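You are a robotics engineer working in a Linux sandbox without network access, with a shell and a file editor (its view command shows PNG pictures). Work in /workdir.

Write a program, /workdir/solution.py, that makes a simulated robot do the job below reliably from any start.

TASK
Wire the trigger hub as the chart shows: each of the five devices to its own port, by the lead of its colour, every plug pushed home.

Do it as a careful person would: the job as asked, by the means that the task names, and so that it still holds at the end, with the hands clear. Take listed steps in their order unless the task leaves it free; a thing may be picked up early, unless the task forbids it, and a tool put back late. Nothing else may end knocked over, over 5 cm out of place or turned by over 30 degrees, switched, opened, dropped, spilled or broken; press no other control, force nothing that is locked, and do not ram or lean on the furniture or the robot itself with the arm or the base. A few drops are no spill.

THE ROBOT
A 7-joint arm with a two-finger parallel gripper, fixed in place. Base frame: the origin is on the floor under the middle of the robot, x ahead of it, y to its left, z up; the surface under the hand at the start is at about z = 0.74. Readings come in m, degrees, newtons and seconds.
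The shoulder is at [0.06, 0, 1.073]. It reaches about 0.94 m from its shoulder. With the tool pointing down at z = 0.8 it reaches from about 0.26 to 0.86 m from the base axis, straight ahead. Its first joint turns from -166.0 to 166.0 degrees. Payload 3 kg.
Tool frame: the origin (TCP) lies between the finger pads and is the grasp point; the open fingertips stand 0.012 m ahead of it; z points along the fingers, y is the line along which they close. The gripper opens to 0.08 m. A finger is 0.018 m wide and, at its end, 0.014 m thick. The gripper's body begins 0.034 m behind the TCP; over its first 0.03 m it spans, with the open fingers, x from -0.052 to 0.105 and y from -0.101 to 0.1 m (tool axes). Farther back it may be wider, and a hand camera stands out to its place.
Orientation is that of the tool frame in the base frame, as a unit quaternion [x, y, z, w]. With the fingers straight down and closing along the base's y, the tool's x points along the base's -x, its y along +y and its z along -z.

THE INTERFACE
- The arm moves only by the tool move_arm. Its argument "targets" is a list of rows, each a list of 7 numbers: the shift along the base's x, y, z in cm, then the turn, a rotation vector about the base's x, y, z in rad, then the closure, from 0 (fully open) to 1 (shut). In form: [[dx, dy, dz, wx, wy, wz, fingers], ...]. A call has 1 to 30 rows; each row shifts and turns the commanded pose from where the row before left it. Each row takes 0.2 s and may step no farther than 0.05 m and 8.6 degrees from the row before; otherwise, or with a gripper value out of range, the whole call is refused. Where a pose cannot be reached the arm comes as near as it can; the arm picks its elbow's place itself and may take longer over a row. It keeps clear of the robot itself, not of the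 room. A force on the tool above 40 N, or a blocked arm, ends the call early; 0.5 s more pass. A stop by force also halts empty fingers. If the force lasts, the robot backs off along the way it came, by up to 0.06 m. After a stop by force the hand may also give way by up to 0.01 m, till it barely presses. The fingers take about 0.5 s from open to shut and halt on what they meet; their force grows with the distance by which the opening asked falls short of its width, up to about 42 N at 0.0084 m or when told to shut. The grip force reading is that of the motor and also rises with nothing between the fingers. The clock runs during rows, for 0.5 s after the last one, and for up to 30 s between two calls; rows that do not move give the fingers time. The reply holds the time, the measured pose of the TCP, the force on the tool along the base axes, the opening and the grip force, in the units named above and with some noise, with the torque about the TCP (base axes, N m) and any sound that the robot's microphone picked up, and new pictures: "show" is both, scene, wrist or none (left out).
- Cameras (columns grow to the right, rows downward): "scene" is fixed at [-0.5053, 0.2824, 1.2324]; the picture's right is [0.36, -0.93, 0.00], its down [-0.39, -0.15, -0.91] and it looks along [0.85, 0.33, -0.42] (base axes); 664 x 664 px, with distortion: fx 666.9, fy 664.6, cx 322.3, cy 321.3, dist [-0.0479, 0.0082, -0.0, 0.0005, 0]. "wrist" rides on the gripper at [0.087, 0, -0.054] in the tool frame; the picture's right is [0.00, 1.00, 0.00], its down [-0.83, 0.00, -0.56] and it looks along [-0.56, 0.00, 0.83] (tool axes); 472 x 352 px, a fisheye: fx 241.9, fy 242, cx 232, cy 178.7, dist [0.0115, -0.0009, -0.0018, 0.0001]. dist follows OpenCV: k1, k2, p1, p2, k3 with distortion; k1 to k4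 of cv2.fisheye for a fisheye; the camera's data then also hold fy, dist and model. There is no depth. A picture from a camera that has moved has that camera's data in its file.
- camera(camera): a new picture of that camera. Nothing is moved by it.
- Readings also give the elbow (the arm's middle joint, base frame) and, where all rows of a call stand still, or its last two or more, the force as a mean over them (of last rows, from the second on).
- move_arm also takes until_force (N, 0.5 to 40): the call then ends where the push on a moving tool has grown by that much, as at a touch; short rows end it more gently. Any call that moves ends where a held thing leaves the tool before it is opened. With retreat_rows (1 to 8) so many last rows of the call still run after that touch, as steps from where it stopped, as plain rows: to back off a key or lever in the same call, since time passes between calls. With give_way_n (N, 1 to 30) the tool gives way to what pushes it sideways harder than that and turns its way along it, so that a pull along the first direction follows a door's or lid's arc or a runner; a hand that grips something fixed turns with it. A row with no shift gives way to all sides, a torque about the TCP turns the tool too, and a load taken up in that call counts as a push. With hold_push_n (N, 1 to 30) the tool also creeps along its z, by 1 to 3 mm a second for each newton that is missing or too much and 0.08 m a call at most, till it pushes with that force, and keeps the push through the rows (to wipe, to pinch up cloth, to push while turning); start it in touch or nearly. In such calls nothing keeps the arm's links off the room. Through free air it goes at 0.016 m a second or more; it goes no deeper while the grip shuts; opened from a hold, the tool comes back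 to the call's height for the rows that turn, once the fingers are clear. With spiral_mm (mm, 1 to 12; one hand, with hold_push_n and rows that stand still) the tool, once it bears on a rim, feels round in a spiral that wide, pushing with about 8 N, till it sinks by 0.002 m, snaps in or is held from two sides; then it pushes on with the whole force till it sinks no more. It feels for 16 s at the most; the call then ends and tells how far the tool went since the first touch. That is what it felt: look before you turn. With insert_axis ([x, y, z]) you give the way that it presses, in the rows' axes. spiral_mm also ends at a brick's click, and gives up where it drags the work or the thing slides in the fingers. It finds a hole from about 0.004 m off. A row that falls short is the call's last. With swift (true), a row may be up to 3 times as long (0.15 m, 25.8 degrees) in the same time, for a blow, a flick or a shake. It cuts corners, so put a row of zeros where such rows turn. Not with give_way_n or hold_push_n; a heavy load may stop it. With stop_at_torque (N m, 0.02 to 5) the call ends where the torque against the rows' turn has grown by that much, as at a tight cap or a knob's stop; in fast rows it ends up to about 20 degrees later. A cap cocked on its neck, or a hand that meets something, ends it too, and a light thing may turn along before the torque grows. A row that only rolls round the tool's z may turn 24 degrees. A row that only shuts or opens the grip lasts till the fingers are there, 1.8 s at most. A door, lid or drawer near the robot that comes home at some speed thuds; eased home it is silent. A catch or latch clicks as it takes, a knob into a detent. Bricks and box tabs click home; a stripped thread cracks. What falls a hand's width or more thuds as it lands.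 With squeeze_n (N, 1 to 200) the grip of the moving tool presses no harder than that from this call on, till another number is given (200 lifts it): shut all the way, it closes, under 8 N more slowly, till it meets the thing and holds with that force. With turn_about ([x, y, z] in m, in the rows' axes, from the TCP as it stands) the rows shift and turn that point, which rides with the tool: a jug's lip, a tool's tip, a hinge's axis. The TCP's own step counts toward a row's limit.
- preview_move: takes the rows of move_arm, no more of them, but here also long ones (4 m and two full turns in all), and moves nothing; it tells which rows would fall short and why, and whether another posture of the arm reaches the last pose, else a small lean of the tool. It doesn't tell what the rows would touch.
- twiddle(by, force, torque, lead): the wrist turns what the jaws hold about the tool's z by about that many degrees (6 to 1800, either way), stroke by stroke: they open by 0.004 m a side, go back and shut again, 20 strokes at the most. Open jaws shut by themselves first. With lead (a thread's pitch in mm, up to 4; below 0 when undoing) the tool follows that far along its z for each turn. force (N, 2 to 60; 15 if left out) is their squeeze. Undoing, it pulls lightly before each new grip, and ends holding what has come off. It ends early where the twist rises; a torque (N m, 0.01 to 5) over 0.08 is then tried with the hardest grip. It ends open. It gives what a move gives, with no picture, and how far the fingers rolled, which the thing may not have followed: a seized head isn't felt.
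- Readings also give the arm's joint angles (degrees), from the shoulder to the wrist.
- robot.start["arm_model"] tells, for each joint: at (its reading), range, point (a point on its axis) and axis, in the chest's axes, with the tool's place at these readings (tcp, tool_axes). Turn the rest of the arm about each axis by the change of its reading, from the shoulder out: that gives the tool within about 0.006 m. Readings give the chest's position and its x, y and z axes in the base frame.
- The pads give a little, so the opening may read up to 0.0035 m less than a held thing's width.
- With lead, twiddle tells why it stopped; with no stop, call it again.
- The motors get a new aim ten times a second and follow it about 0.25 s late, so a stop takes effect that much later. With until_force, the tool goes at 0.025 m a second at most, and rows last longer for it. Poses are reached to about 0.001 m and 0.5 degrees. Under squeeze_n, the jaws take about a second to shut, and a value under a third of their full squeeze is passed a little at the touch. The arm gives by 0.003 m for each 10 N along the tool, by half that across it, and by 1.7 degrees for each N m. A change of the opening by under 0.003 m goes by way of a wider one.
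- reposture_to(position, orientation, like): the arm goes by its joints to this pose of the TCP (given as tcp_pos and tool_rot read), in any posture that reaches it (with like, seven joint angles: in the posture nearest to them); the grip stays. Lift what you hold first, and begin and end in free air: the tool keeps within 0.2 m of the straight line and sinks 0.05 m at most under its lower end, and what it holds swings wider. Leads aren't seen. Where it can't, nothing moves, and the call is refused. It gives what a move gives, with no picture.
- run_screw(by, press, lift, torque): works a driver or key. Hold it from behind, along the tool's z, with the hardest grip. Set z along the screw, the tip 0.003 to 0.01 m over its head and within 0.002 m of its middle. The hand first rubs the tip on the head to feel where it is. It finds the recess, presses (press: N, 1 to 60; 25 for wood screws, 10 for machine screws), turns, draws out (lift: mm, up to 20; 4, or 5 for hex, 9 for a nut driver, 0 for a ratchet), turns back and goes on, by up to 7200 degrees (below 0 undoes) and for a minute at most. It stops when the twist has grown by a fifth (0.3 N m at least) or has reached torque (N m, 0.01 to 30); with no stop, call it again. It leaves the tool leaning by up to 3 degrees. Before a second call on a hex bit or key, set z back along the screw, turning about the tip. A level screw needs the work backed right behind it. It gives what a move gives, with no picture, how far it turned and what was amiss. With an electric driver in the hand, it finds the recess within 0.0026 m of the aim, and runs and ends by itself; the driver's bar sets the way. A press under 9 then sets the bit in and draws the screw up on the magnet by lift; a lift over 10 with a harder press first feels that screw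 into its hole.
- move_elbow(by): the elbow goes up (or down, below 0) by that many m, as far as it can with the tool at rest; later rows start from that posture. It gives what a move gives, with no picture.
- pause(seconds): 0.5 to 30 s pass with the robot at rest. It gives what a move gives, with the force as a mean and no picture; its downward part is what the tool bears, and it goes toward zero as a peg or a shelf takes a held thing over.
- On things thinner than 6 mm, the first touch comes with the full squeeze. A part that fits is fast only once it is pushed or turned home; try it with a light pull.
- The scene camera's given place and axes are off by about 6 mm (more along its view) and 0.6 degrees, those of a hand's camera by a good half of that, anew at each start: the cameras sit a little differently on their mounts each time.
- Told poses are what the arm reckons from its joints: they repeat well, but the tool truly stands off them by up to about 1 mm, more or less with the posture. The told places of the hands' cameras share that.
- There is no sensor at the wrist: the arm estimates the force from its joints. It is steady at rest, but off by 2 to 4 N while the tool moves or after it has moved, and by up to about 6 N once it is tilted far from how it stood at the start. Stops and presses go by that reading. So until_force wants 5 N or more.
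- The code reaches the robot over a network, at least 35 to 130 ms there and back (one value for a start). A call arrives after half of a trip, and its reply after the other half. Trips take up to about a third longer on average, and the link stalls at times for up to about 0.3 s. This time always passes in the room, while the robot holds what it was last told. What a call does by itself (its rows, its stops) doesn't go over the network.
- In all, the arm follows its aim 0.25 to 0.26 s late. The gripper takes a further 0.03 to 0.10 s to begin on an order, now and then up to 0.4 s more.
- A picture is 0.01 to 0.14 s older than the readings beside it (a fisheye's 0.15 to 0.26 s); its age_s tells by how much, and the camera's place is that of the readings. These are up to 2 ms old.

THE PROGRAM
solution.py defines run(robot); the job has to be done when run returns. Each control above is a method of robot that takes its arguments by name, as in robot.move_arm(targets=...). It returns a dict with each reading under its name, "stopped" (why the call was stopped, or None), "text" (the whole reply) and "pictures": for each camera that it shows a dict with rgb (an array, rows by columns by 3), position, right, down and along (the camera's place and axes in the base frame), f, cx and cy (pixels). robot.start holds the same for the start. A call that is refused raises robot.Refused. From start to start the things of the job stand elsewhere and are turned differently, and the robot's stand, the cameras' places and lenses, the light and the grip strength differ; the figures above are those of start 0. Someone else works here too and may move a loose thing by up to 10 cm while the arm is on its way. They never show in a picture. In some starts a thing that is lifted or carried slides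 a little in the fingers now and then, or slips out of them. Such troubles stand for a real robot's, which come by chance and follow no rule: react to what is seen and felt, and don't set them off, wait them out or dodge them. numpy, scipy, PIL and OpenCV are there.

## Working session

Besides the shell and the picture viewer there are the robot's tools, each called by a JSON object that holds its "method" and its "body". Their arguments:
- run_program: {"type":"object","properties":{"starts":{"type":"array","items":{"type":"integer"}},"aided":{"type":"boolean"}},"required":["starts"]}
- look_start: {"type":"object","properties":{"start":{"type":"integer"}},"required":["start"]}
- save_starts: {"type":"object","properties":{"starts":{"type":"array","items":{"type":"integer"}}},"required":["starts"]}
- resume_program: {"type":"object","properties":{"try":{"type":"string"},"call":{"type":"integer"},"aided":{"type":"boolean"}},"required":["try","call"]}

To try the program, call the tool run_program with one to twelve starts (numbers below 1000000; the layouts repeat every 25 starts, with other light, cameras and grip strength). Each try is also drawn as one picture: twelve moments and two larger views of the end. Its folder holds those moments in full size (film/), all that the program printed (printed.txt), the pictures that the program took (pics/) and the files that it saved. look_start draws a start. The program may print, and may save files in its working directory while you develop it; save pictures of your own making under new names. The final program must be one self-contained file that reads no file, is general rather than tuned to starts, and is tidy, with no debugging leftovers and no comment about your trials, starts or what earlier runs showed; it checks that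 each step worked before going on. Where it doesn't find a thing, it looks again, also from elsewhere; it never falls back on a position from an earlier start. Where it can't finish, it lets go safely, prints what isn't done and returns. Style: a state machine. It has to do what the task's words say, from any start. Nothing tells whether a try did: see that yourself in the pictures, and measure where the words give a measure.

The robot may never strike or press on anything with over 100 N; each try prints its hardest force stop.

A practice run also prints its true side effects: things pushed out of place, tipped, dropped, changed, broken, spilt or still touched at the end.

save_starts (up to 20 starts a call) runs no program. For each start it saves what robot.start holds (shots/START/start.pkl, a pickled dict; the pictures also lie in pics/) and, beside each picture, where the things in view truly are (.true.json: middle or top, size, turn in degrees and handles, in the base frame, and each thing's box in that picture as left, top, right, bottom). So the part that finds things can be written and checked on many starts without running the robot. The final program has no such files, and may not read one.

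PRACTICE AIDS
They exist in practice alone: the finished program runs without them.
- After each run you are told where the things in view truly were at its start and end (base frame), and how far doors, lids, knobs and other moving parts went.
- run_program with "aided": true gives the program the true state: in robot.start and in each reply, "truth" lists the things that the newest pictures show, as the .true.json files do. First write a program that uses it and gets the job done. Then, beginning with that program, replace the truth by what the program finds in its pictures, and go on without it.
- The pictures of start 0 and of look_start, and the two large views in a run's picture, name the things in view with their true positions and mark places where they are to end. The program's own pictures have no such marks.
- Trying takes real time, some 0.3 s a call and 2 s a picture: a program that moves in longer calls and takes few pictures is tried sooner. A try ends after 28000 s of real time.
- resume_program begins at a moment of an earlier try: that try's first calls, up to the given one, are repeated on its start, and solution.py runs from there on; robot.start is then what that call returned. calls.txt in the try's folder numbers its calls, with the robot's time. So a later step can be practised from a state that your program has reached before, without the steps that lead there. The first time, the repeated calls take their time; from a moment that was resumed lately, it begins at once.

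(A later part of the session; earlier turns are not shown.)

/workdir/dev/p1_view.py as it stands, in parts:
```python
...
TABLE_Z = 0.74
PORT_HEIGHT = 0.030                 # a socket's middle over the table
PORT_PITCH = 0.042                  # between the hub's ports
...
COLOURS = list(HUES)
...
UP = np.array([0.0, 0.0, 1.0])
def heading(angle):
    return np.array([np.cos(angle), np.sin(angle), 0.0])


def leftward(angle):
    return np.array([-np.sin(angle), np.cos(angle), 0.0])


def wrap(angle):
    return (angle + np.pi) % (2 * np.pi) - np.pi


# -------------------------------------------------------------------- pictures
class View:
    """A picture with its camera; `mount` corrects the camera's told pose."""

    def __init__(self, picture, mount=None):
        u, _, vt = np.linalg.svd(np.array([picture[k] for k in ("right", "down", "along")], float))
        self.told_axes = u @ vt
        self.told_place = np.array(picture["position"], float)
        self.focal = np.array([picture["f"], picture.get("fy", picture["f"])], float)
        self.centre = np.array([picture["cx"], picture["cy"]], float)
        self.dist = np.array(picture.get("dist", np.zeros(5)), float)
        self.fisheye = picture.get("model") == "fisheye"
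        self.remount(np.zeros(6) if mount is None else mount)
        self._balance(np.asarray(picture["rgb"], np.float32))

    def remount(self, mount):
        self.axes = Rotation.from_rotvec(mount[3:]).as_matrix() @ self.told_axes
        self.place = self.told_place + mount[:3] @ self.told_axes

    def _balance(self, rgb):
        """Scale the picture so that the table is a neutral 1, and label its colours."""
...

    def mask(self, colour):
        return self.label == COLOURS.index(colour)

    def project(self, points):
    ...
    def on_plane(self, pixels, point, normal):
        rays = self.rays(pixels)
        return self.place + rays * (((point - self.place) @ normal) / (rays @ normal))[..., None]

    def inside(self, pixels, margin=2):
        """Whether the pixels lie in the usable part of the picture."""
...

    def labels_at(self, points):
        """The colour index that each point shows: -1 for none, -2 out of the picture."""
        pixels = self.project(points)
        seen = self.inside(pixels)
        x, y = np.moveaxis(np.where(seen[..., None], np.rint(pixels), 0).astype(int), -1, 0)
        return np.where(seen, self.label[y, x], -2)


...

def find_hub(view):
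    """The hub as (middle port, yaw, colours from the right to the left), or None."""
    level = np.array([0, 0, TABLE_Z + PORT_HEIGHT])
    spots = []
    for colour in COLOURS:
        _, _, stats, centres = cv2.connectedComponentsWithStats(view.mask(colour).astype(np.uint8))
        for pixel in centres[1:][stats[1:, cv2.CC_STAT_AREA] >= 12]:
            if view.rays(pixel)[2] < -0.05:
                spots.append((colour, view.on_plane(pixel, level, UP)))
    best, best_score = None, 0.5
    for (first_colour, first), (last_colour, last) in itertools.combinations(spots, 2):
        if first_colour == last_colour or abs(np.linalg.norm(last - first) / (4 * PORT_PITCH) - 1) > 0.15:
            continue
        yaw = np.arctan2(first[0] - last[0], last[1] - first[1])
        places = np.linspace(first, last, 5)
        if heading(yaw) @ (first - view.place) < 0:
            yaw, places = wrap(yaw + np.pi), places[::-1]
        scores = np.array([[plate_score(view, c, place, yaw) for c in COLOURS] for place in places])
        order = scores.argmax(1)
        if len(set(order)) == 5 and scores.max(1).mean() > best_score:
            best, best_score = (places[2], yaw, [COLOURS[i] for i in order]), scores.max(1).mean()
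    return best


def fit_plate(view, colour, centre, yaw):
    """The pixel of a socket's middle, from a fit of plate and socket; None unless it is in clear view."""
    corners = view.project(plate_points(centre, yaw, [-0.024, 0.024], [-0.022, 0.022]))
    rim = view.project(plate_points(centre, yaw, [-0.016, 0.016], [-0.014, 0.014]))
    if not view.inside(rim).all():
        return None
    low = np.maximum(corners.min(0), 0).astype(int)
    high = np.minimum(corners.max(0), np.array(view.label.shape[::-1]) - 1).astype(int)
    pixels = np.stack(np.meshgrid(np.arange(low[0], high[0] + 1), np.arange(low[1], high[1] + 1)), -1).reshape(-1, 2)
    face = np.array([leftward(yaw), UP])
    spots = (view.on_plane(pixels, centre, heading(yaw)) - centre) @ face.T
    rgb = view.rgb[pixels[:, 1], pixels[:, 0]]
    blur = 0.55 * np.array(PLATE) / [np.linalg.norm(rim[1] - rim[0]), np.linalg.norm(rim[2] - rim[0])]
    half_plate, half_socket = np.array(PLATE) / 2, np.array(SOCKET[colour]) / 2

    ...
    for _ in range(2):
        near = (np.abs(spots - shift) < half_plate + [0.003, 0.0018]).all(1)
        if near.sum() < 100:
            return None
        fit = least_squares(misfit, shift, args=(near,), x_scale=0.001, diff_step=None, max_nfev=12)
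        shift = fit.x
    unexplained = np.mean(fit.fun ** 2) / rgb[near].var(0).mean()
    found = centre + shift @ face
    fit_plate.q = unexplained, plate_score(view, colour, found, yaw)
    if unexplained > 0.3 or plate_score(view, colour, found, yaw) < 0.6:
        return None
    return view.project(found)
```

View /workdir/tmp/a.png

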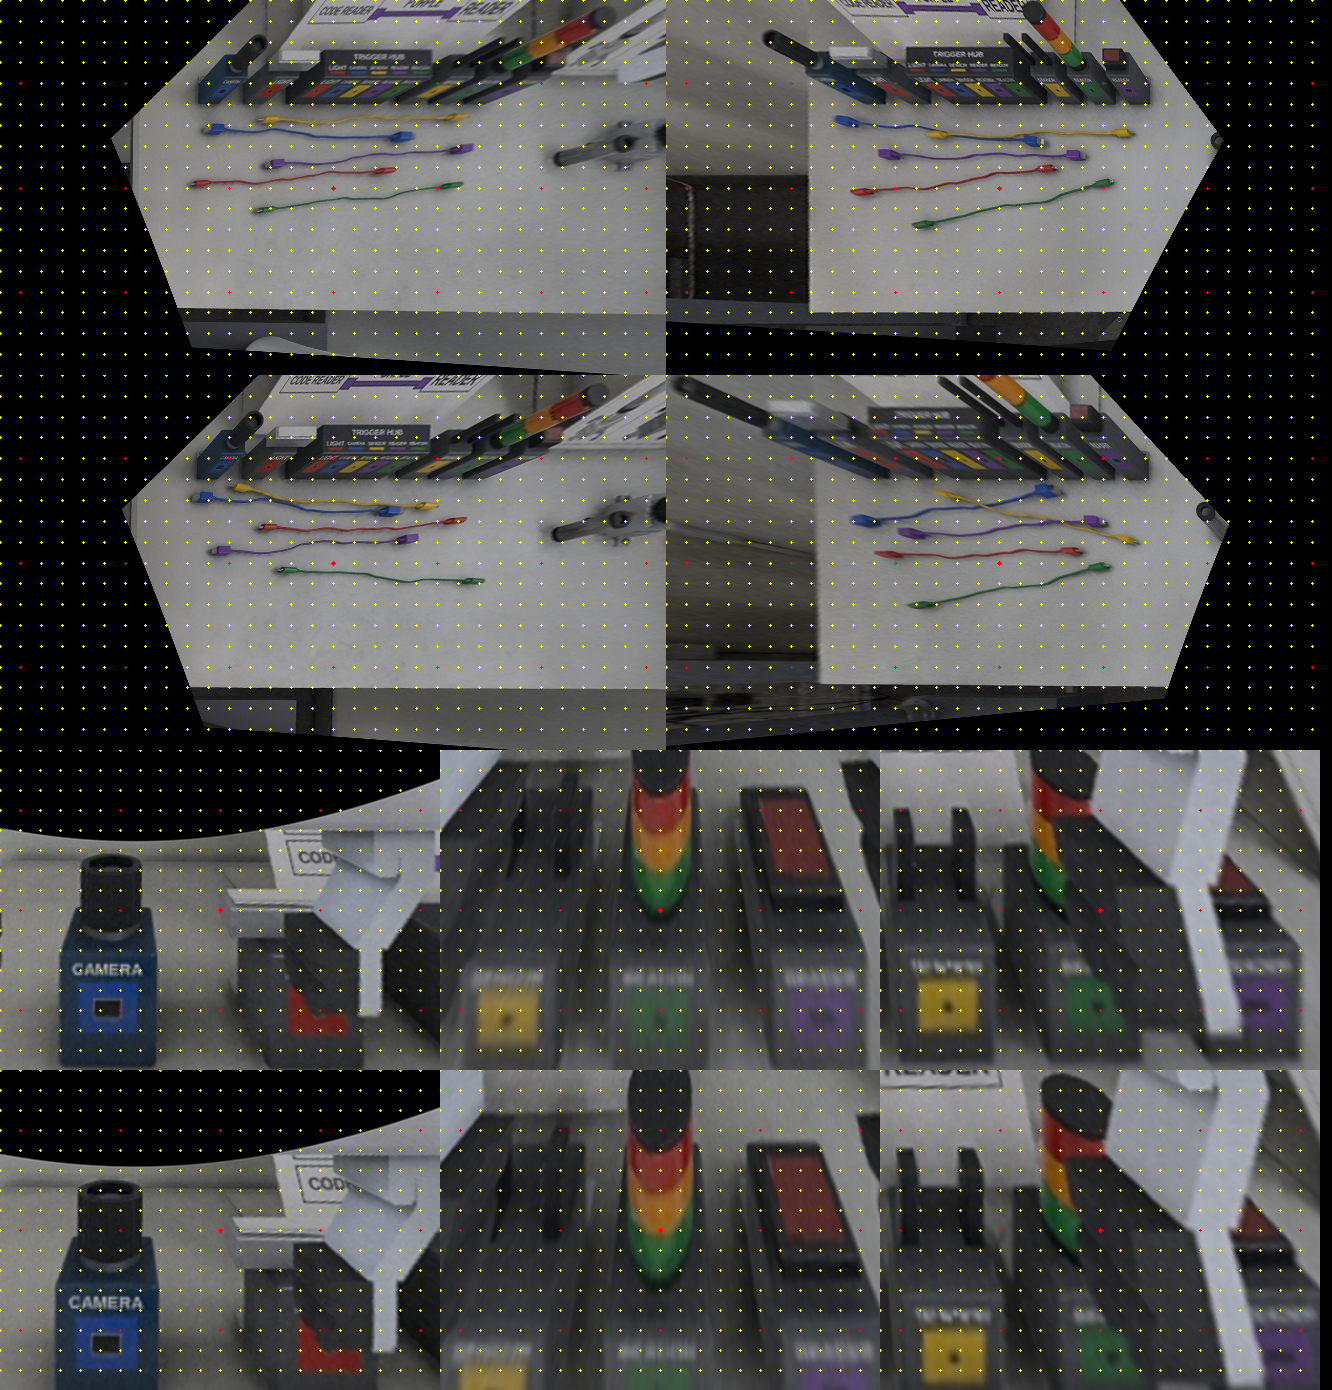

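```bash
cd /workdir/dev; python3 - <<'EOF'
s=open('p1_view.py').read()
a=s.index('    def labels_at'); b=s.index('def find_hub')
s=s[:a]+'''    def sample(self, layer, points, outside=0):
        """What a layer of the picture holds where the points show."""
        pixels = self.project(points)
        seen = self.inside(pixels)
        x, y = np.moveaxis(np.where(seen[..., None], np.rint(pixels), 0).astype(int), -1, 0)
        return np.where(seen, layer[y, x], outside)


# ----------------------------------------------------------------------- ports
def plate_points(centre, yaw, across, upward):
    """Points of a port's face; `yaw` is the way in which a plug goes in."""
    across, upward = np.meshgrid(across, upward)
    return centre[..., None, :] + across.reshape(-1, 1) * leftward(yaw) + upward.reshape(-1, 1) * UP


def plate_score(view, colour, centre, yaw):
    """Near 1 where the colour fills a plate at this place, with a dark housing round it."""
    strength = view.chroma * view.mask(colour)
    inner = view.sample(strength, plate_points(centre, yaw, np.linspace(-0.012, 0.012, 4), [-0.01, -0.007, 0.007, 0.01]))
    beside = plate_points(centre, yaw, [-0.0195, 0.0195], [-0.008, 0, 0.008])
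    outer = np.concatenate([beside, plate_points(centre, yaw, [-0.01, 0, 0.01], [-0.019, 0.019])], -2)
    contrast = 1 - view.sample(strength, outer).mean(-1) / (inner.mean(-1) + 1e-6)
    dark = (view.sample(view.rgb.min(2), beside, 1) < 0.55).mean(-1)
    return (inner > 0.5 * inner.max(-1, keepdims=True)).mean(-1) * np.clip(1.5 * contrast, 0, 1) * (0.5 + 0.5 * dark)


'''+s[b:]
s=s.replace("scores = np.array([[plate_score(view, c, place, yaw) for c in COLOURS] for place in places])","scores = np.array([plate_score(view, c, places, yaw) for c in COLOURS]).T")
s=s.replace("""    fit_plate.q = unexplained, plate_score(view, colour, found, yaw)
    if unexplained > 0.3 or plate_score(view, colour, found, yaw) < 0.6:
        return None
    return view.project(found)
""","""    if unexplained > 0.35 or plate_score(view, colour, found, yaw) < 0.55:
        return None
    return view.project(found)
""")
s=s.replace("""    if not view.inside(rim).all():
        return None
    low =""","""    if not view.inside(rim).all() or view.sample(view.hand, plate_points(
            centre, yaw, np.linspace(-0.017, 0.017, 5), np.linspace(-0.014, 0.014, 5))).any():
        return None
    low =""")
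s=s.replace('''    def __init__(self, picture, mount=None):''','''    def __init__(self, picture, mount=None, reading=None):''')
s=s.replace('''        self._balance(np.asarray(picture["rgb"], np.float32))
''','''        self._balance(np.asarray(picture["rgb"], np.float32))
        self.hand = np.zeros(self.label.shape, np.uint8)
        if reading is not None:
            self._mark_hand(reading)
''')
s=s.replace('''    def mask(self, colour):''','''    def _mark_hand(self, reading):
        """Mark the pixels that the robot's own fingers and hand hide."""
        tcp, axes = np.array(reading["tcp_pos"]), Rotation.from_quat(reading["tool_rot"]).as_matrix()
        half = reading["grip_width"] / 2
        parts = [box_corners((-0.02, 0.02), (y, y + 0.05), (-0.042, -0.035)) for y in np.arange(-0.1, 0.1, 0.05)]
        for side in (1, -1):
            pad = box_corners((-0.009, 0.009), (half, half + 0.014), (-0.008, 0.012))
            root = box_corners((-0.011, 0.011), (half + 0.012, half + 0.028), (-0.036, -0.022))
            parts += [pad * [1, side, 1], np.vstack([pad[pad[:, 2] < 0], root]) * [1, side, 1]]
        for part in parts:
            outline = cv2.convexHull(np.rint(self.project(tcp + part @ axes.T)).astype(np.int32))
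            cv2.fillConvexPoly(self.hand, outline, 1)

    def mask(self, colour):''')
s=s.replace('''# -------------------------------------------------------------------- pictures''','''def box_corners(*spans):
    return np.array(list(itertools.product(*spans)), float)


# -------------------------------------------------------------------- pictures''')
s+='''

def find_device(views, colour, hub, yaw):
    """Where a plate of this colour stands in line with the hub, or None."""
    sideways = np.arange(0.125, 0.6, 0.002)
    along, depth = np.meshgrid(np.r_[-sideways, sideways], np.arange(-0.021, 0.022, 0.003))
    places = hub + along.reshape(-1, 1) * leftward(yaw) + depth.reshape(-1, 1) * heading(yaw)
    scores = np.max([plate_score(view, colour, places, yaw) for view in views], 0) - 4 * np.abs(depth.ravel())
    best = places[scores.argmax()]
    close = (scores > scores.max() - 0.1) & (np.linalg.norm(places - best, axis=1) < 0.012)
    return places[close].mean(0) if scores.max() > 0.55 else None


class Port:
    def __init__(self, colour, on_hub, place):
        self.colour, self.on_hub, self.place = colour, on_hub, place
        self.sightings = []
        self.wired = False

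    def __str__(self):
        return f"the {self.colour} port of the {'hub' if self.on_hub else 'device'}"


def adjust(ports, yaw, mount):
    """Fit the ports' places and the hand camera's mount to all sightings; returns the row's yaw and the mount."""
    views = {id(view): view for port in ports for view, _ in port.sightings}
    hub = [port for port in ports if port.on_hub]
    devices = [port for port in ports if not port.on_hub]
    steps = (np.arange(5) - 2)[:, None] * PORT_PITCH

    def places(x):
        return np.vstack([x[7:10] + steps * leftward(x[6]), x[10:].reshape(-1, 3)])

    def misfit(x):
        for view in views.values():
            view.remount(x[:6])
        seen = [view.project(place) - pixel for port, place in zip(hub + devices, places(x))
                for view, pixel in port.sightings]
        level = (places(x)[:, 2] - TABLE_Z - PORT_HEIGHT) / 0.0005
        in_line = (places(x)[5:] - x[7:10]) @ heading(x[6]) / 0.004
        return np.concatenate(seen + [level, in_line, x[:3] / 0.005, x[3:6] / 0.007, 20 * (x[7:] - guess[7:])])

    guess = np.concatenate([mount, [yaw], hub[2].place] + [port.place for port in devices])
    x = least_squares(misfit, guess, loss="soft_l1", f_scale=1.0, x_scale=0.001, max_nfev=30).x
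    misfit(x)
    for port, place in zip(hub + devices, places(x)):
        port.place = place
    return x[6], x[:6]
'''
open('p1_view.py','w').write(s)
EOF
cat > p3_arm.py <<'EOF'


# --------------------------------------------------------------------- the arm
SHOULDER = np.array([0.06, 0.0, 1.073])
MAX_OPENING = 0.08
SAFE_Z = TABLE_Z + 0.17             # the hand clears every device with its TCP this high


class Setback(Exception):
    """A step did not work out; the state machine recovers and looks again."""


def tool_axes(yaw, lean):
    """Fingers down, the camera behind them as seen along `yaw`, the hand leaning back by `lean`."""
    return Rotation.from_euler("ZY", [yaw, -lean]).as_matrix() @ np.diag([-1.0, 1.0, -1.0])


def wrist_yaw(place, yaw):
    """The yaw, unwrapped so that it runs over the range of the last joint."""
    middle = np.arctan2(place[1] - SHOULDER[1], place[0] - SHOULDER[0]) + np.pi / 4
    return middle + wrap(yaw - middle)


class Arm:
    def __init__(self, robot):
        self.robot = robot
        self.reading = robot.start
        self.opening = MAX_OPENING
        self.mount = np.zeros(6)
        self.snapped = False

    @property
    def place(self):
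        return np.array(self.reading["tcp_pos"], float)

    @property
    def axes(self):
        return Rotation.from_quat(self.reading["tool_rot"]).as_matrix()

    @property
    def angles(self):
        """The hand's yaw, lean and sideways roll."""
        yaw, pitch, roll = Rotation.from_matrix(self.axes @ np.diag([-1.0, 1.0, -1.0])).as_euler("ZYX")
        return np.array([wrist_yaw(self.place, yaw), -pitch, roll])

    @property
    def force(self):
        return np.array(self.reading["force"], float)

    @property
    def width(self):
        return self.reading["grip_width"]

    def row(self, shift=(0, 0, 0), turn=(0, 0, 0)):
        return [float(v) for v in (*np.multiply(shift, 100), *turn, 1 - self.opening / MAX_OPENING)]

    def send(self, rows, **options):
        """Run the rows; tells whether they ran to their end."""
        for first in range(0, len(rows), 30):
            self.reading = self.robot.move_arm(targets=rows[first:first + 30], **options)
            self.snapped |= any(line.startswith("heard") and "snap" in line for line in self.reading["text"].split("\n"))
            if self.reading["stopped"]:
                return False
        return True

    def route(self, poses, step=0.045, start=None):
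        """Rows that lead through the poses, each a (place, yaw, lean)."""
        place, angles = (self.place, self.angles) if start is None else start
        rows = []
        for goal, yaw, lean in poses:
            goal_angles = np.array([wrist_yaw(goal, yaw), lean, 0.0])
            count = int(max(np.linalg.norm(goal - place) / step,
                            np.linalg.norm(goal_angles - angles) / min(0.13, 4 * step + 0.01))) + 1
            turns = Rotation.from_euler("ZYX", np.linspace(angles, goal_angles, count + 1) * [1, -1, 1])
            rows += [self.row((goal - place) / count, turn) for turn in (turns[1:] * turns[:-1].inv()).as_rotvec()]
            place, angles = goal, goal_angles
        return rows

    def miss(self, place, yaw, lean):
        """How far the tool is from a pose, in m and rad."""
        return (np.linalg.norm(place - self.place),
                Rotation.from_matrix(tool_axes(yaw, lean) @ self.axes.T).magnitude())

    def follow(self, poses, step=0.045):
        if not self.send(self.route(poses, step)):
            raise Setback("the arm was stopped: " + self.reading["stopped"])
        distance, angle = self.miss(*poses[-1])
        if distance > 0.012 or angle > 0.06:
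            raise Setback("the arm did not reach its pose")

    def settle(self, place, yaw, lean, within=0.0004):
        """Take out what is left of the error at a pose."""
        for _ in range(3):
            distance, angle = self.miss(place, yaw, lean)
            if distance < within and angle < 0.007:
                return
            self.follow([(place, yaw, lean)])

    def shift(self, vector, step, **options):
        count = int(np.linalg.norm(vector) / step) + 1
        return self.send([self.row(np.asarray(vector) / count)] * count, **options)

    def grip(self, opening):
        self.opening = opening
        self.send([self.row()] * 2)

    def look(self):
        """A hand-camera picture, taken with the arm at rest."""
        self.send([self.row()], show="wrist")
        return View(self.reading["pictures"]["wrist"], self.mount, self.reading)
EOF
cat > e2.py <<'EOF'


def run(robot):
    arm=Arm(robot)
    hub,yaw,order=find_hub(View(robot.start['pictures']['scene']))
    at=lambda s,d,h: np.array([*(hub+s*leftward(yaw)-d*heading(yaw))[:2],TABLE_Z+h])
    rad=np.radians
    arm.follow([(at(0,0.19,0.24),yaw,rad(-10))])
    v=arm.look(); hub,yaw,order=find_hub(v); print('hub',hub,np.degrees(yaw))
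    ports=[Port(c,True,hub+(i-2)*PORT_PITCH*leftward(yaw)) for i,c in enumerate(order)]
    def sight(v,ps):
        o=[]
        for p in ps:
            px=fit_plate(v,p.colour,p.place,yaw)
            if px is not None: p.sightings.append((v,px)); o.append(p.colour[0]+('h' if p.on_hub else 'd'))
        print('saw',o,arm.reading['joint angles'])
    sight(v,ports)
    for s,d,h,dy,lean in [(0,0.11,0.14,0,-22),(0.035,0.11,0.08,-40,8),(-0.035,0.11,0.08,40,8)]:
        arm.follow([(at(s,d,h),yaw+rad(dy),rad(lean))]); sight(arm.look(),ports)
    yaw,arm.mount=adjust(ports,yaw,arm.mount); hub=ports[2].place
    print('cal',(arm.mount[:3]*1000).round(2),np.degrees(arm.mount[3:]).round(2),hub,np.degrees(yaw))
    views=[]
    for s in (0.2,-0.2):
        arm.follow([(at(s,0.19,0.24),yaw,rad(-12))]); views.append(arm.look())
    for c in COLOURS:
        p=find_device(views,c,hub,yaw); print(c,p is not None and ((p-hub)@leftward(yaw),(p-hub)@heading(yaw)))
        ports.append(Port(c,False,p))
    for v in views: sight(v,ports)
    first=True
    for p in sorted(ports,key=lambda p:(p.place-hub)@leftward(yaw)):
        s=(p.place-hub)@leftward(yaw)
        if first: arm.follow([(at(s,0.1,0.15),yaw,rad(20))]); first=False
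        arm.follow([(at(s,0.055,0.05),yaw,rad(12 if p.on_hub else 25))]); sight(arm.look(),ports)
    yaw,arm.mount=adjust(ports,yaw,arm.mount); hub=ports[2].place
    print('cal',(arm.mount[:3]*1000).round(2),np.degrees(arm.mount[3:]).round(2),hub,np.degrees(yaw))
    for p in ports:
        v,px=min(p.sightings,key=lambda o:np.linalg.norm(o[0].place-p.place))
        e=v.on_plane(px,p.place,heading(yaw))-p.place
        print(p,'s,d,z',np.round([(p.place-hub)@leftward(yaw),(p.place-hub)@heading(yaw),p.place[2]],4),'near',np.round([e@leftward(yaw)*1000,e[2]*1000],2),len(p.sightings))
    arm.follow([(at(0.25,0.15,0.17),yaw,rad(10))])
    s=(ports[-1].place-hub)@leftward(yaw)
    for lean in (25,30):
        r=robot.preview_move(targets=arm.route([(at(s,0.1,0.08),yaw,rad(lean)),(at(s,0.014,0.039),yaw,rad(lean))],step=0.1)[-30:])
        print(lean,r)
    for s,d,dy,lean in [(-0.08,0.355,-90,12),(-0.3,0.355,-90,25),(0.35,0.355,90,25),(0.1,0.355,90,12),(0.1,0.355,-90,25)]:
        rows=arm.route([(at(s,d,0.1),yaw+rad(dy),rad(lean)),(at(s,d,0.0155),yaw+rad(dy),rad(lean))])
        print(s,d,dy,lean,len(rows),robot.preview_move(targets=rows)['text'][:400])
EOF
cat p1_view.py p3_arm.py e2.py > ../solution.py
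```

```text
(no output)
```

{"method": "run_program", "body": {"starts": [0,1,7,8], "aided": true}}

```text
start 0: the program ran to its end; ended at 50 s after 41 calls; force stops 0; side effects: none; picture: runs/006_start0/film.png
truly, at the start (base frame, m): blue lead middle [0.148, 0.669, 0.743]; blue plug middle [-0.066, 0.685, 0.746], turned 85.0 degrees; blue plug middle [0.363, 0.653, 0.746], turned -93.0 degrees; red lead middle [0.297, 0.616, 0.745]; red plug middle [0.083, 0.617, 0.746], turned -92.0 degrees; red plug middle [0.511, 0.632, 0.746], turned 95.0 degrees; yellow lead middle [0.231, 0.68, 0.743]; yellow plug middle [0.446, 0.665, 0.746], turned -93.0 degrees; yellow plug middle [0.017, 0.709, 0.746], turned 79.0 degrees; green lead middle [0.344, 0.506, 0.743]; green plug middle [0.557, 0.494, 0.746], turned -93.0 degrees; green plug middle [0.13, 0.519, 0.746], turned 87.0 degrees; purple lead middle [0.19, 0.576, 0.743]; purple plug middle [0.403, 0.59, 0.746], turned -84.0 degrees; purple plug middle [-0.022, 0.563, 0.746], turned 89.0 degrees
truly, at the end (base frame, m): blue lead middle [0.148, 0.669, 0.743]; blue plug middle [-0.066, 0.685, 0.746], turned 85.0 degrees; blue plug middle [0.363, 0.653, 0.746], turned -93.0 degrees; red lead middle [0.297, 0.616, 0.745]; red plug middle [0.083, 0.617, 0.746], turned -92.0 degrees; red plug middle [0.511, 0.632, 0.746], turned 95.0 degrees; yellow lead middle [0.231, 0.68, 0.743]; yellow plug middle [0.446, 0.665, 0.746], turned -93.0 degrees; yellow plug middle [0.017, 0.709, 0.746], turned 79.0 degrees; green lead middle [0.344, 0.506, 0.743]; green plug middle [0.557, 0.494, 0.746], turned -93.0 degrees; green plug middle [0.13, 0.519, 0.746], turned 87.0 degrees; purple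 lead middle [0.19, 0.576, 0.743]; purple plug middle [0.403, 0.59, 0.746], turned -84.0 degrees; purple plug middle [-0.022, 0.563, 0.746], turned 89.0 degrees; wiring chart middle [0.235, 0.928, 0.873], turned 0.0 degrees
'name': 'blue plug', 'centre': [-0.066, 0.685, 0.746], 'size': [0.017, 0.013, 0.051], 'yaw': 85.0, 'tilt': 90, 'foot_top_z': [0.74, 0.753]}, {'name': 'blue plug', 'centre': [0.363, 0.653, 0.746], 'size': [0.017, 0.013, 0.051], 'yaw': -93.0, 'tilt': 90, 'foot_top_z': [0.74, 0.753]}, {'name': 'red lead', 'centre': [0.297, 0.616, 0.745], 'corners': [[0.105, 0.617, 0.746], [0.105, 0.617, 0.746], [0.489, 0.63, 0.746], [0.489, 0.63, 0.746]], 'top_z': 0.748}, {'name': 'red plug', 'centre': [0.083, 0.617, 0.746], 'size': [0.013, 0.013, 0.048], 'yaw': -92.0, 'tilt': 90, 'foot_top_z': [0.738, 0.755]}, {'name': 'red plug', 'centre': [0.511, 0.632, 0.746], 'size': [0.013, 0.013, 0.048], 'yaw': 95.0, 'tilt': 90, 'foot_top_z': [0.738, 0.755]}, {'name': 'yellow lead', 'centre': [0.231, 0.68, 0.743], 'corners': [[0.04, 0.704, 0.746], [0.422, 0.667, 0.746], [0.422, 0.667, 0.746], [0.04, 0.704, 0.746]], 'top_z': 0.746}, {'name': 'yellow plug', 'centre': [0.446, 0.665, 0.746], 'size': [0.013, 0.013, 0.052], 'yaw': -93.0, 'tilt': 90, 'foot_top_z': [0.739, 0.754]}, {'name': 'yellow plug', 'centre': [0.017, 0.709, 0.746], 'size': [0.013, 0.013, 0.052], 'yaw': 79.0, 'tilt': 90, 'foot_top_z': [0.739, 0.754]}, {'name': 'green lead', 'centre': [0.344, 0.506, 0.743], 'corners': [[0.152, 0.517, 0.746], [0.535, 0.495, 0.746], [0.535, 0.495, 0.746], [0.152, 0.517, 0.746]], 'top_z': 0.746}, {'name': 'green plug', 'centre': [0.557, 0.494, 0.746], 'size': [0.013, 0.013, 0.048], 'yaw': -93.0, 'tilt': 90, 'foot_top_z': [0.739, 0.754]}, {'name': 'green plug', 'centre': [0.13, 0.519, 0.746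], 'size': [0.013, 0.013, 0.048], 'yaw': 87.0, 'tilt': 90, 'foot_top_z': [0.739, 0.754]}, {'name': 'purple lead', 'centre': [0.19, 0.576, 0.743], 'corners': [[0.0, 0.562, 0.746], [0.0, 0.562, 0.746], [0.382, 0.587, 0.746], [0.382, 0.587, 0.746]], 'top_z': 0.746}, {'name': 'purple plug', 'centre': [0.403, 0.59, 0.746], 'size': [0.017, 0.013, 0.047], 'yaw': -84.0, 'tilt': 90, 'foot_top_z': [0.74, 0.753]}, {'name': 'purple plug', 'centre': [-0.022, 0.563, 0.746], 'size': [0.017, 0.013, 0.047], 'yaw': 89.0, 'tilt': 90, 'foot_top_z': [0.74, 0.753]}, {'name': 'wiring chart', 'centre': [0.235, 0.928, 0.873], 'size': [0.42, 0.193, 0.265], 'yaw': 0.0, 'tilt': 0, 'foot_top_z': [0.74, 1.005]}], 'pictures': {}}
-0.08 0.355 -90 12 15 every row is in reach
-0.3 0.355 -90 25 16 every row is in reach
0.35 0.355 90 25 15 every row is in reach
0.1 0.355 90 12 15 every row is in reach
0.1 0.355 -90 25 15 every row is in reach

start 1: the program ran to its end; ended at 49 s after 41 calls; force stops 0; side effects: none; picture: runs/006_start1/film.png
truly, at the start (base frame, m): blue lead middle [0.61, -0.072, 0.743]; blue plug middle [0.617, 0.143, 0.746], turned -2.0 degrees; blue plug middle [0.6, -0.287, 0.746], turned 178.0 degrees; red lead middle [0.506, -0.038, 0.743]; red plug middle [0.49, 0.175, 0.746], turned 4.0 degrees; red plug middle [0.522, -0.251, 0.746], turned -176.0 degrees; yellow lead middle [0.644, -0.196, 0.743]; yellow plug middle [0.647, -0.412, 0.746], turned -179.0 degrees; yellow plug middle [0.641, 0.02, 0.746], turned 1.0 degrees; green lead middle [0.458, -0.19, 0.743]; green plug middle [0.488, -0.402, 0.746], turned -172.0 degrees; green plug middle [0.429, 0.022, 0.746], turned 8.0 degrees; purple lead middle [0.555, -0.211, 0.743]; purple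 plug middle [0.572, -0.423, 0.746], turned -175.0 degrees; purple plug middle [0.536, 0.002, 0.746], turned 5.0 degrees
truly, at the end (base frame, m): blue lead middle [0.61, -0.072, 0.743]; blue plug middle [0.617, 0.143, 0.746], turned -2.0 degrees; blue plug middle [0.6, -0.287, 0.746], turned 178.0 degrees; red lead middle [0.506, -0.038, 0.743]; red plug middle [0.49, 0.175, 0.746], turned 4.0 degrees; red plug middle [0.522, -0.251, 0.746], turned -176.0 degrees; yellow lead middle [0.644, -0.196, 0.743]; yellow plug middle [0.647, -0.412, 0.746], turned -179.0 degrees; yellow plug middle [0.641, 0.02, 0.746], turned 1.0 degrees; green lead middle [0.458, -0.19, 0.743]; green plug middle [0.488, -0.402, 0.746], turned -172.0 degrees; green plug middle [0.429, 0.022, 0.746], turned 8.0 degrees; purple lead middle [0.555, -0.211, 0.743]; purple plug middle [0.572, -0.423, 0.746], turned -175.0 degrees; purple plug middle [0.536, 0.002, 0.746], turned 5.0 degrees
, 'corners': [[0.616, 0.12, 0.746], [0.601, -0.264, 0.746], [0.601, -0.264, 0.746], [0.616, 0.12, 0.746]], 'top_z': 0.746}, {'name': 'blue plug', 'centre': [0.617, 0.143, 0.746], 'size': [0.017, 0.013, 0.051], 'yaw': -2.0, 'tilt': 90, 'foot_top_z': [0.74, 0.753]}, {'name': 'blue plug', 'centre': [0.6, -0.287, 0.746], 'size': [0.017, 0.013, 0.051], 'yaw': 178.0, 'tilt': 90, 'foot_top_z': [0.74, 0.753]}, {'name': 'red lead', 'centre': [0.506, -0.038, 0.743], 'corners': [[0.491, 0.154, 0.746], [0.491, 0.154, 0.746], [0.52, -0.229, 0.746], [0.52, -0.229, 0.746]], 'top_z': 0.746}, {'name': 'red plug', 'centre': [0.49, 0.175, 0.746], 'size': [0.013, 0.013, 0.048], 'yaw': 4.0, 'tilt': 90, 'foot_top_z': [0.739, 0.754]}, {'name': 'red plug', 'centre': [0.522, -0.251, 0.746], 'size': [0.013, 0.013, 0.048], 'yaw':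 -176.0, 'tilt': 90, 'foot_top_z': [0.739, 0.754]}, {'name': 'yellow lead', 'centre': [0.644, -0.196, 0.743], 'corners': [[0.641, -0.004, 0.746], [0.641, -0.004, 0.746], [0.646, -0.388, 0.746], [0.646, -0.388, 0.746]], 'top_z': 0.746}, {'name': 'yellow plug', 'centre': [0.647, -0.412, 0.746], 'size': [0.013, 0.013, 0.052], 'yaw': -179.0, 'tilt': 90, 'foot_top_z': [0.74, 0.753]}, {'name': 'yellow plug', 'centre': [0.641, 0.02, 0.746], 'size': [0.013, 0.013, 0.052], 'yaw': 1.0, 'tilt': 90, 'foot_top_z': [0.74, 0.753]}, {'name': 'green lead', 'centre': [0.458, -0.19, 0.743], 'corners': [[0.432, 0.0, 0.746], [0.432, 0.0, 0.746], [0.485, -0.38, 0.746], [0.485, -0.38, 0.746]], 'top_z': 0.746}, {'name': 'green plug', 'centre': [0.488, -0.402, 0.746], 'size': [0.013, 0.013, 0.048], 'yaw': -172.0, 'tilt': 90, 'foot_top_z': [0.739, 0.754]}, {'name': 'green plug', 'centre': [0.429, 0.022, 0.746], 'size': [0.013, 0.013, 0.048], 'yaw': 8.0, 'tilt': 90, 'foot_top_z': [0.739, 0.754]}, {'name': 'purple lead', 'centre': [0.555, -0.211, 0.743], 'corners': [[0.537, -0.019, 0.746], [0.537, -0.019, 0.746], [0.571, -0.402, 0.746], [0.571, -0.402, 0.746]], 'top_z': 0.746}, {'name': 'purple plug', 'centre': [0.572, -0.423, 0.746], 'size': [0.017, 0.013, 0.047], 'yaw': -175.0, 'tilt': 90, 'foot_top_z': [0.74, 0.753]}, {'name': 'purple plug', 'centre': [0.536, 0.002, 0.746], 'size': [0.017, 0.013, 0.047], 'yaw': 5.0, 'tilt': 90, 'foot_top_z': [0.74, 0.753]}], 'pictures': {}}
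-0.08 0.355 -90 12 15 every row is in reach
-0.3 0.355 -90 25 16 every row is in reach
0.35 0.355 90 25 15 every row is in reach
0.1 0.355 90 12 15 every row is in reach
0.1 0.355 -90 25 15 every row is in reach

start 7: the program ran to its end; ended at 52 s after 41 calls; force stops 0; side effects: none; picture: runs/006_start7/film.png
truly, at the start (base frame, m): blue lead middle [-0.057, 0.663, 0.743]; blue plug middle [-0.27, 0.626, 0.746], turned 100.0 degrees; blue plug middle [0.155, 0.698, 0.746], turned -80.0 degrees; red lead middle [-0.003, 0.556, 0.743]; red plug middle [-0.217, 0.55, 0.746], turned 91.0 degrees; red plug middle [0.211, 0.561, 0.746], turned -89.0 degrees; yellow lead middle [0.131, 0.638, 0.744]; yellow plug middle [0.341, 0.588, 0.746], turned -103.0 degrees; yellow plug middle [-0.079, 0.689, 0.747], turned 77.0 degrees; green lead middle [0.066, 0.478, 0.743]; green plug middle [0.275, 0.524, 0.746], turned -78.0 degrees; green plug middle [-0.143, 0.433, 0.746], turned 102.0 degrees; purple lead middle [0.051, 0.615, 0.744]; purple plug middle [0.265, 0.628, 0.747], turned -90.0 degrees; purple plug middle [-0.161, 0.599, 0.746], turned 92.0 degrees
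truly, at the end (base frame, m): blue lead middle [-0.057, 0.663, 0.743]; blue plug middle [-0.27, 0.626, 0.746], turned 100.0 degrees; blue plug middle [0.155, 0.698, 0.746], turned -80.0 degrees; red lead middle [-0.003, 0.556, 0.743]; red plug middle [-0.217, 0.55, 0.746], turned 91.0 degrees; red plug middle [0.211, 0.561, 0.746], turned -89.0 degrees; yellow lead middle [0.131, 0.638, 0.744]; yellow plug middle [0.341, 0.588, 0.746], turned -103.0 degrees; yellow plug middle [-0.079, 0.689, 0.747], turned 77.0 degrees; green lead middle [0.066, 0.478, 0.743]; green plug middle [0.275, 0.524, 0.746], turned -78.0 degrees; green plug middle [-0.143, 0.433, 0.746], turned 102.0 degrees; purple lead middle [0.051, 0.615, 0.744]; purple plug middle [0.265, 0.628, 0.747], turned -90.0 degrees; purple plug middle [-0.161, 0.599, 0.746], turned 92.0 degrees; wiring chart middle [0.06, 0.924, 0.873], turned -1.0 degrees
0.155, 0.698, 0.746], 'size': [0.017, 0.013, 0.051], 'yaw': -80.0, 'tilt': 90, 'foot_top_z': [0.74, 0.753]}, {'name': 'red lead', 'centre': [-0.003, 0.556, 0.743], 'corners': [[-0.195, 0.551, 0.746], [-0.195, 0.551, 0.746], [0.189, 0.56, 0.746], [0.189, 0.56, 0.746]], 'top_z': 0.746}, {'name': 'red plug', 'centre': [-0.217, 0.55, 0.746], 'size': [0.013, 0.013, 0.048], 'yaw': 91.0, 'tilt': 90, 'foot_top_z': [0.739, 0.754]}, {'name': 'red plug', 'centre': [0.211, 0.561, 0.746], 'size': [0.013, 0.013, 0.048], 'yaw': -89.0, 'tilt': 90, 'foot_top_z': [0.739, 0.754]}, {'name': 'yellow lead', 'centre': [0.131, 0.638, 0.744], 'corners': [[-0.055, 0.683, 0.747], [0.318, 0.594, 0.746], [0.318, 0.594, 0.746], [-0.055, 0.683, 0.747]], 'top_z': 0.747}, {'name': 'yellow plug', 'centre': [0.341, 0.588, 0.746], 'size': [0.013, 0.013, 0.052], 'yaw': -103.0, 'tilt': 90, 'foot_top_z':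 [0.739, 0.754]}, {'name': 'yellow plug', 'centre': [-0.079, 0.689, 0.747], 'size': [0.013, 0.013, 0.052], 'yaw': 77.0, 'tilt': 89, 'foot_top_z': [0.739, 0.755]}, {'name': 'green lead', 'centre': [0.066, 0.478, 0.743], 'corners': [[-0.122, 0.437, 0.746], [-0.122, 0.437, 0.746], [0.253, 0.519, 0.746], [0.253, 0.519, 0.746]], 'top_z': 0.746}, {'name': 'green plug', 'centre': [0.275, 0.524, 0.746], 'size': [0.013, 0.013, 0.048], 'yaw': -78.0, 'tilt': 90, 'foot_top_z': [0.739, 0.754]}, {'name': 'green plug', 'centre': [-0.143, 0.433, 0.746], 'size': [0.013, 0.013, 0.048], 'yaw': 102.0, 'tilt': 90, 'foot_top_z': [0.739, 0.754]}, {'name': 'purple lead', 'centre': [0.051, 0.615, 0.744], 'corners': [[-0.14, 0.599, 0.746], [-0.14, 0.599, 0.746], [0.243, 0.628, 0.747], [0.243, 0.628, 0.747]], 'top_z': 0.747}, {'name': 'purple plug', 'centre': [0.265, 0.628, 0.747], 'size': [0.017, 0.013, 0.047], 'yaw': -90.0, 'tilt': 89, 'foot_top_z': [0.74, 0.754]}, {'name': 'purple plug', 'centre': [-0.161, 0.599, 0.746], 'size': [0.017, 0.013, 0.047], 'yaw': 92.0, 'tilt': 90, 'foot_top_z': [0.74, 0.753]}, {'name': 'wiring chart', 'centre': [0.06, 0.924, 0.873], 'size': [0.42, 0.193, 0.265], 'yaw': -1.0, 'tilt': 0, 'foot_top_z': [0.74, 1.005]}], 'pictures': {}}
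-0.08 0.355 -90 12 15 every row is in reach
-0.3 0.355 -90 25 16 every row is in reach
0.35 0.355 90 25 15 every row is in reach
0.1 0.355 90 12 15 every row is in reach
0.1 0.355 -90 25 15 would fall short: row 10, 11, 12, 13, 14, 15 (row 10: the arm would meet the robot's body; short by 0.006 m and 2.0 degrees; another posture of the arm reaches the last pose)

start 8: the program crashed; ended at 22 s after 12 calls; force stops 0; side effects: none; picture: runs/006_start8/film.png
truly, at the start (base frame, m): blue lead middle [0.608, 0.034, 0.744]; blue plug middle [0.626, 0.249, 0.746], turned -7.0 degrees; blue plug middle [0.596, -0.182, 0.746], turned 177.0 degrees; red lead middle [0.508, -0.02, 0.743]; red plug middle [0.507, 0.193, 0.746], turned 0.0 degrees; red plug middle [0.508, -0.234, 0.746], turned -180.0 degrees; yellow lead middle [0.586, -0.121, 0.743]; yellow plug middle [0.541, -0.333, 0.746], turned 169.0 degrees; yellow plug middle [0.627, 0.09, 0.746], turned -11.0 degrees; green lead middle [0.431, -0.094, 0.743]; green plug middle [0.435, -0.308, 0.746], turned -179.0 degrees; green plug middle [0.426, 0.12, 0.746], turned 1.0 degrees; purple lead middle [0.563, -0.108, 0.744]; purple plug middle [0.591, -0.32, 0.746], turned -175.0 degrees; purple plug middle [0.53, 0.102, 0.746], turned 8.0 degrees; new element middle [0.555, -0.565, 0.765], turned -90.0 degrees
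truly, at the end (base frame, m): blue lead middle [0.608, 0.034, 0.744]; blue plug middle [0.626, 0.249, 0.746], turned -7.0 degrees; blue plug middle [0.596, -0.182, 0.746], turned 177.0 degrees; red lead middle [0.508, -0.02, 0.743]; red plug middle [0.507, 0.193, 0.746], turned 0.0 degrees; red plug middle [0.508, -0.234, 0.746], turned -180.0 degrees; yellow lead middle [0.586, -0.121, 0.743]; yellow plug middle [0.541, -0.333, 0.746], turned 169.0 degrees; yellow plug middle [0.627, 0.09, 0.746], turned -11.0 degrees; green lead middle [0.431, -0.094, 0.743]; green plug middle [0.435, -0.308, 0.746], turned -179.0 degrees; green plug middle [0.426, 0.12, 0.746], turned 1.0 degrees; purple lead middle [0.563, -0.108, 0.744]; purple plug middle [0.591, -0.32, 0.746], turned -175.0 degrees; purple plug middle [0.53, 0.102, 0.746], turned 8.0 degrees; new element middle [0.555, -0.565, 0.765], turned -90.0 degrees
hub [ 0.68185321 -0.0345107   0.77      ] -0.5620191210990694
saw ['gh', 'ph', 'yh', 'bh', 'rh'] [18.2, -6.9, -23.1, 138.6, -3.9, 57.8, -1.8]
saw ['ph', 'yh', 'bh'] [19.1, 23.2, -23.4, 117.0, 8.1, 63.9, -9.1]
saw ['gh', 'ph', 'yh'] [32.5, 22.7, -28.2, 138.1, 17.1, 16.9, 31.3]
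saw ['yh', 'bh', 'rh'] [-11.9, 20.2, 4.4, 137.4, 14.5, 17.4, -60.9]
cal [-2.15 -2.21  0.94] [ 0.09 -0.13  0.02] [ 0.678995   -0.03544603  0.77000825] -0.5400968017175002
red (np.float64(0.1846666666666667), np.float64(7.692647674340113e-17))
yellow (np.float64(-0.17100000000000004), np.float64(0.0019999999999998942))
green (np.float64(-0.24500000000000016), np.float64(0.0029999999999999936))
blue (np.float64(0.291857142857143), np.float64(0.002571428571428516))
purple False
Traceback (most recent call last):
  File "solution.py", line 402, in run
    for v in views: sight(v,ports)
                    ~~~~~^^^^^^^^^
  File "solution.py", line 388, in sight
    px=fit_plate(v,p.colour,p.place,yaw)
  File "solution.py", line 179, in fit_plate
    corners = view.project(plate_points(centre, yaw, [-0.024, 0.024], [-0.022, 0.022]))
                           ~~~~~~~~~~~~^^^^^^^^^^^^^^^^^^^^^^^^^^^^^^^^^^^^^^^^^^^^^^^
  File "solution.py", line 139, in plate_points
    return centre[..., None, :] + across.reshape(-1, 1) * leftward(yaw) + upward.reshape(-1, 1) * UP
           ~~~~~~^^^^^^^^^^^^^^
TypeError: 'NoneType' object is not subscriptable
```

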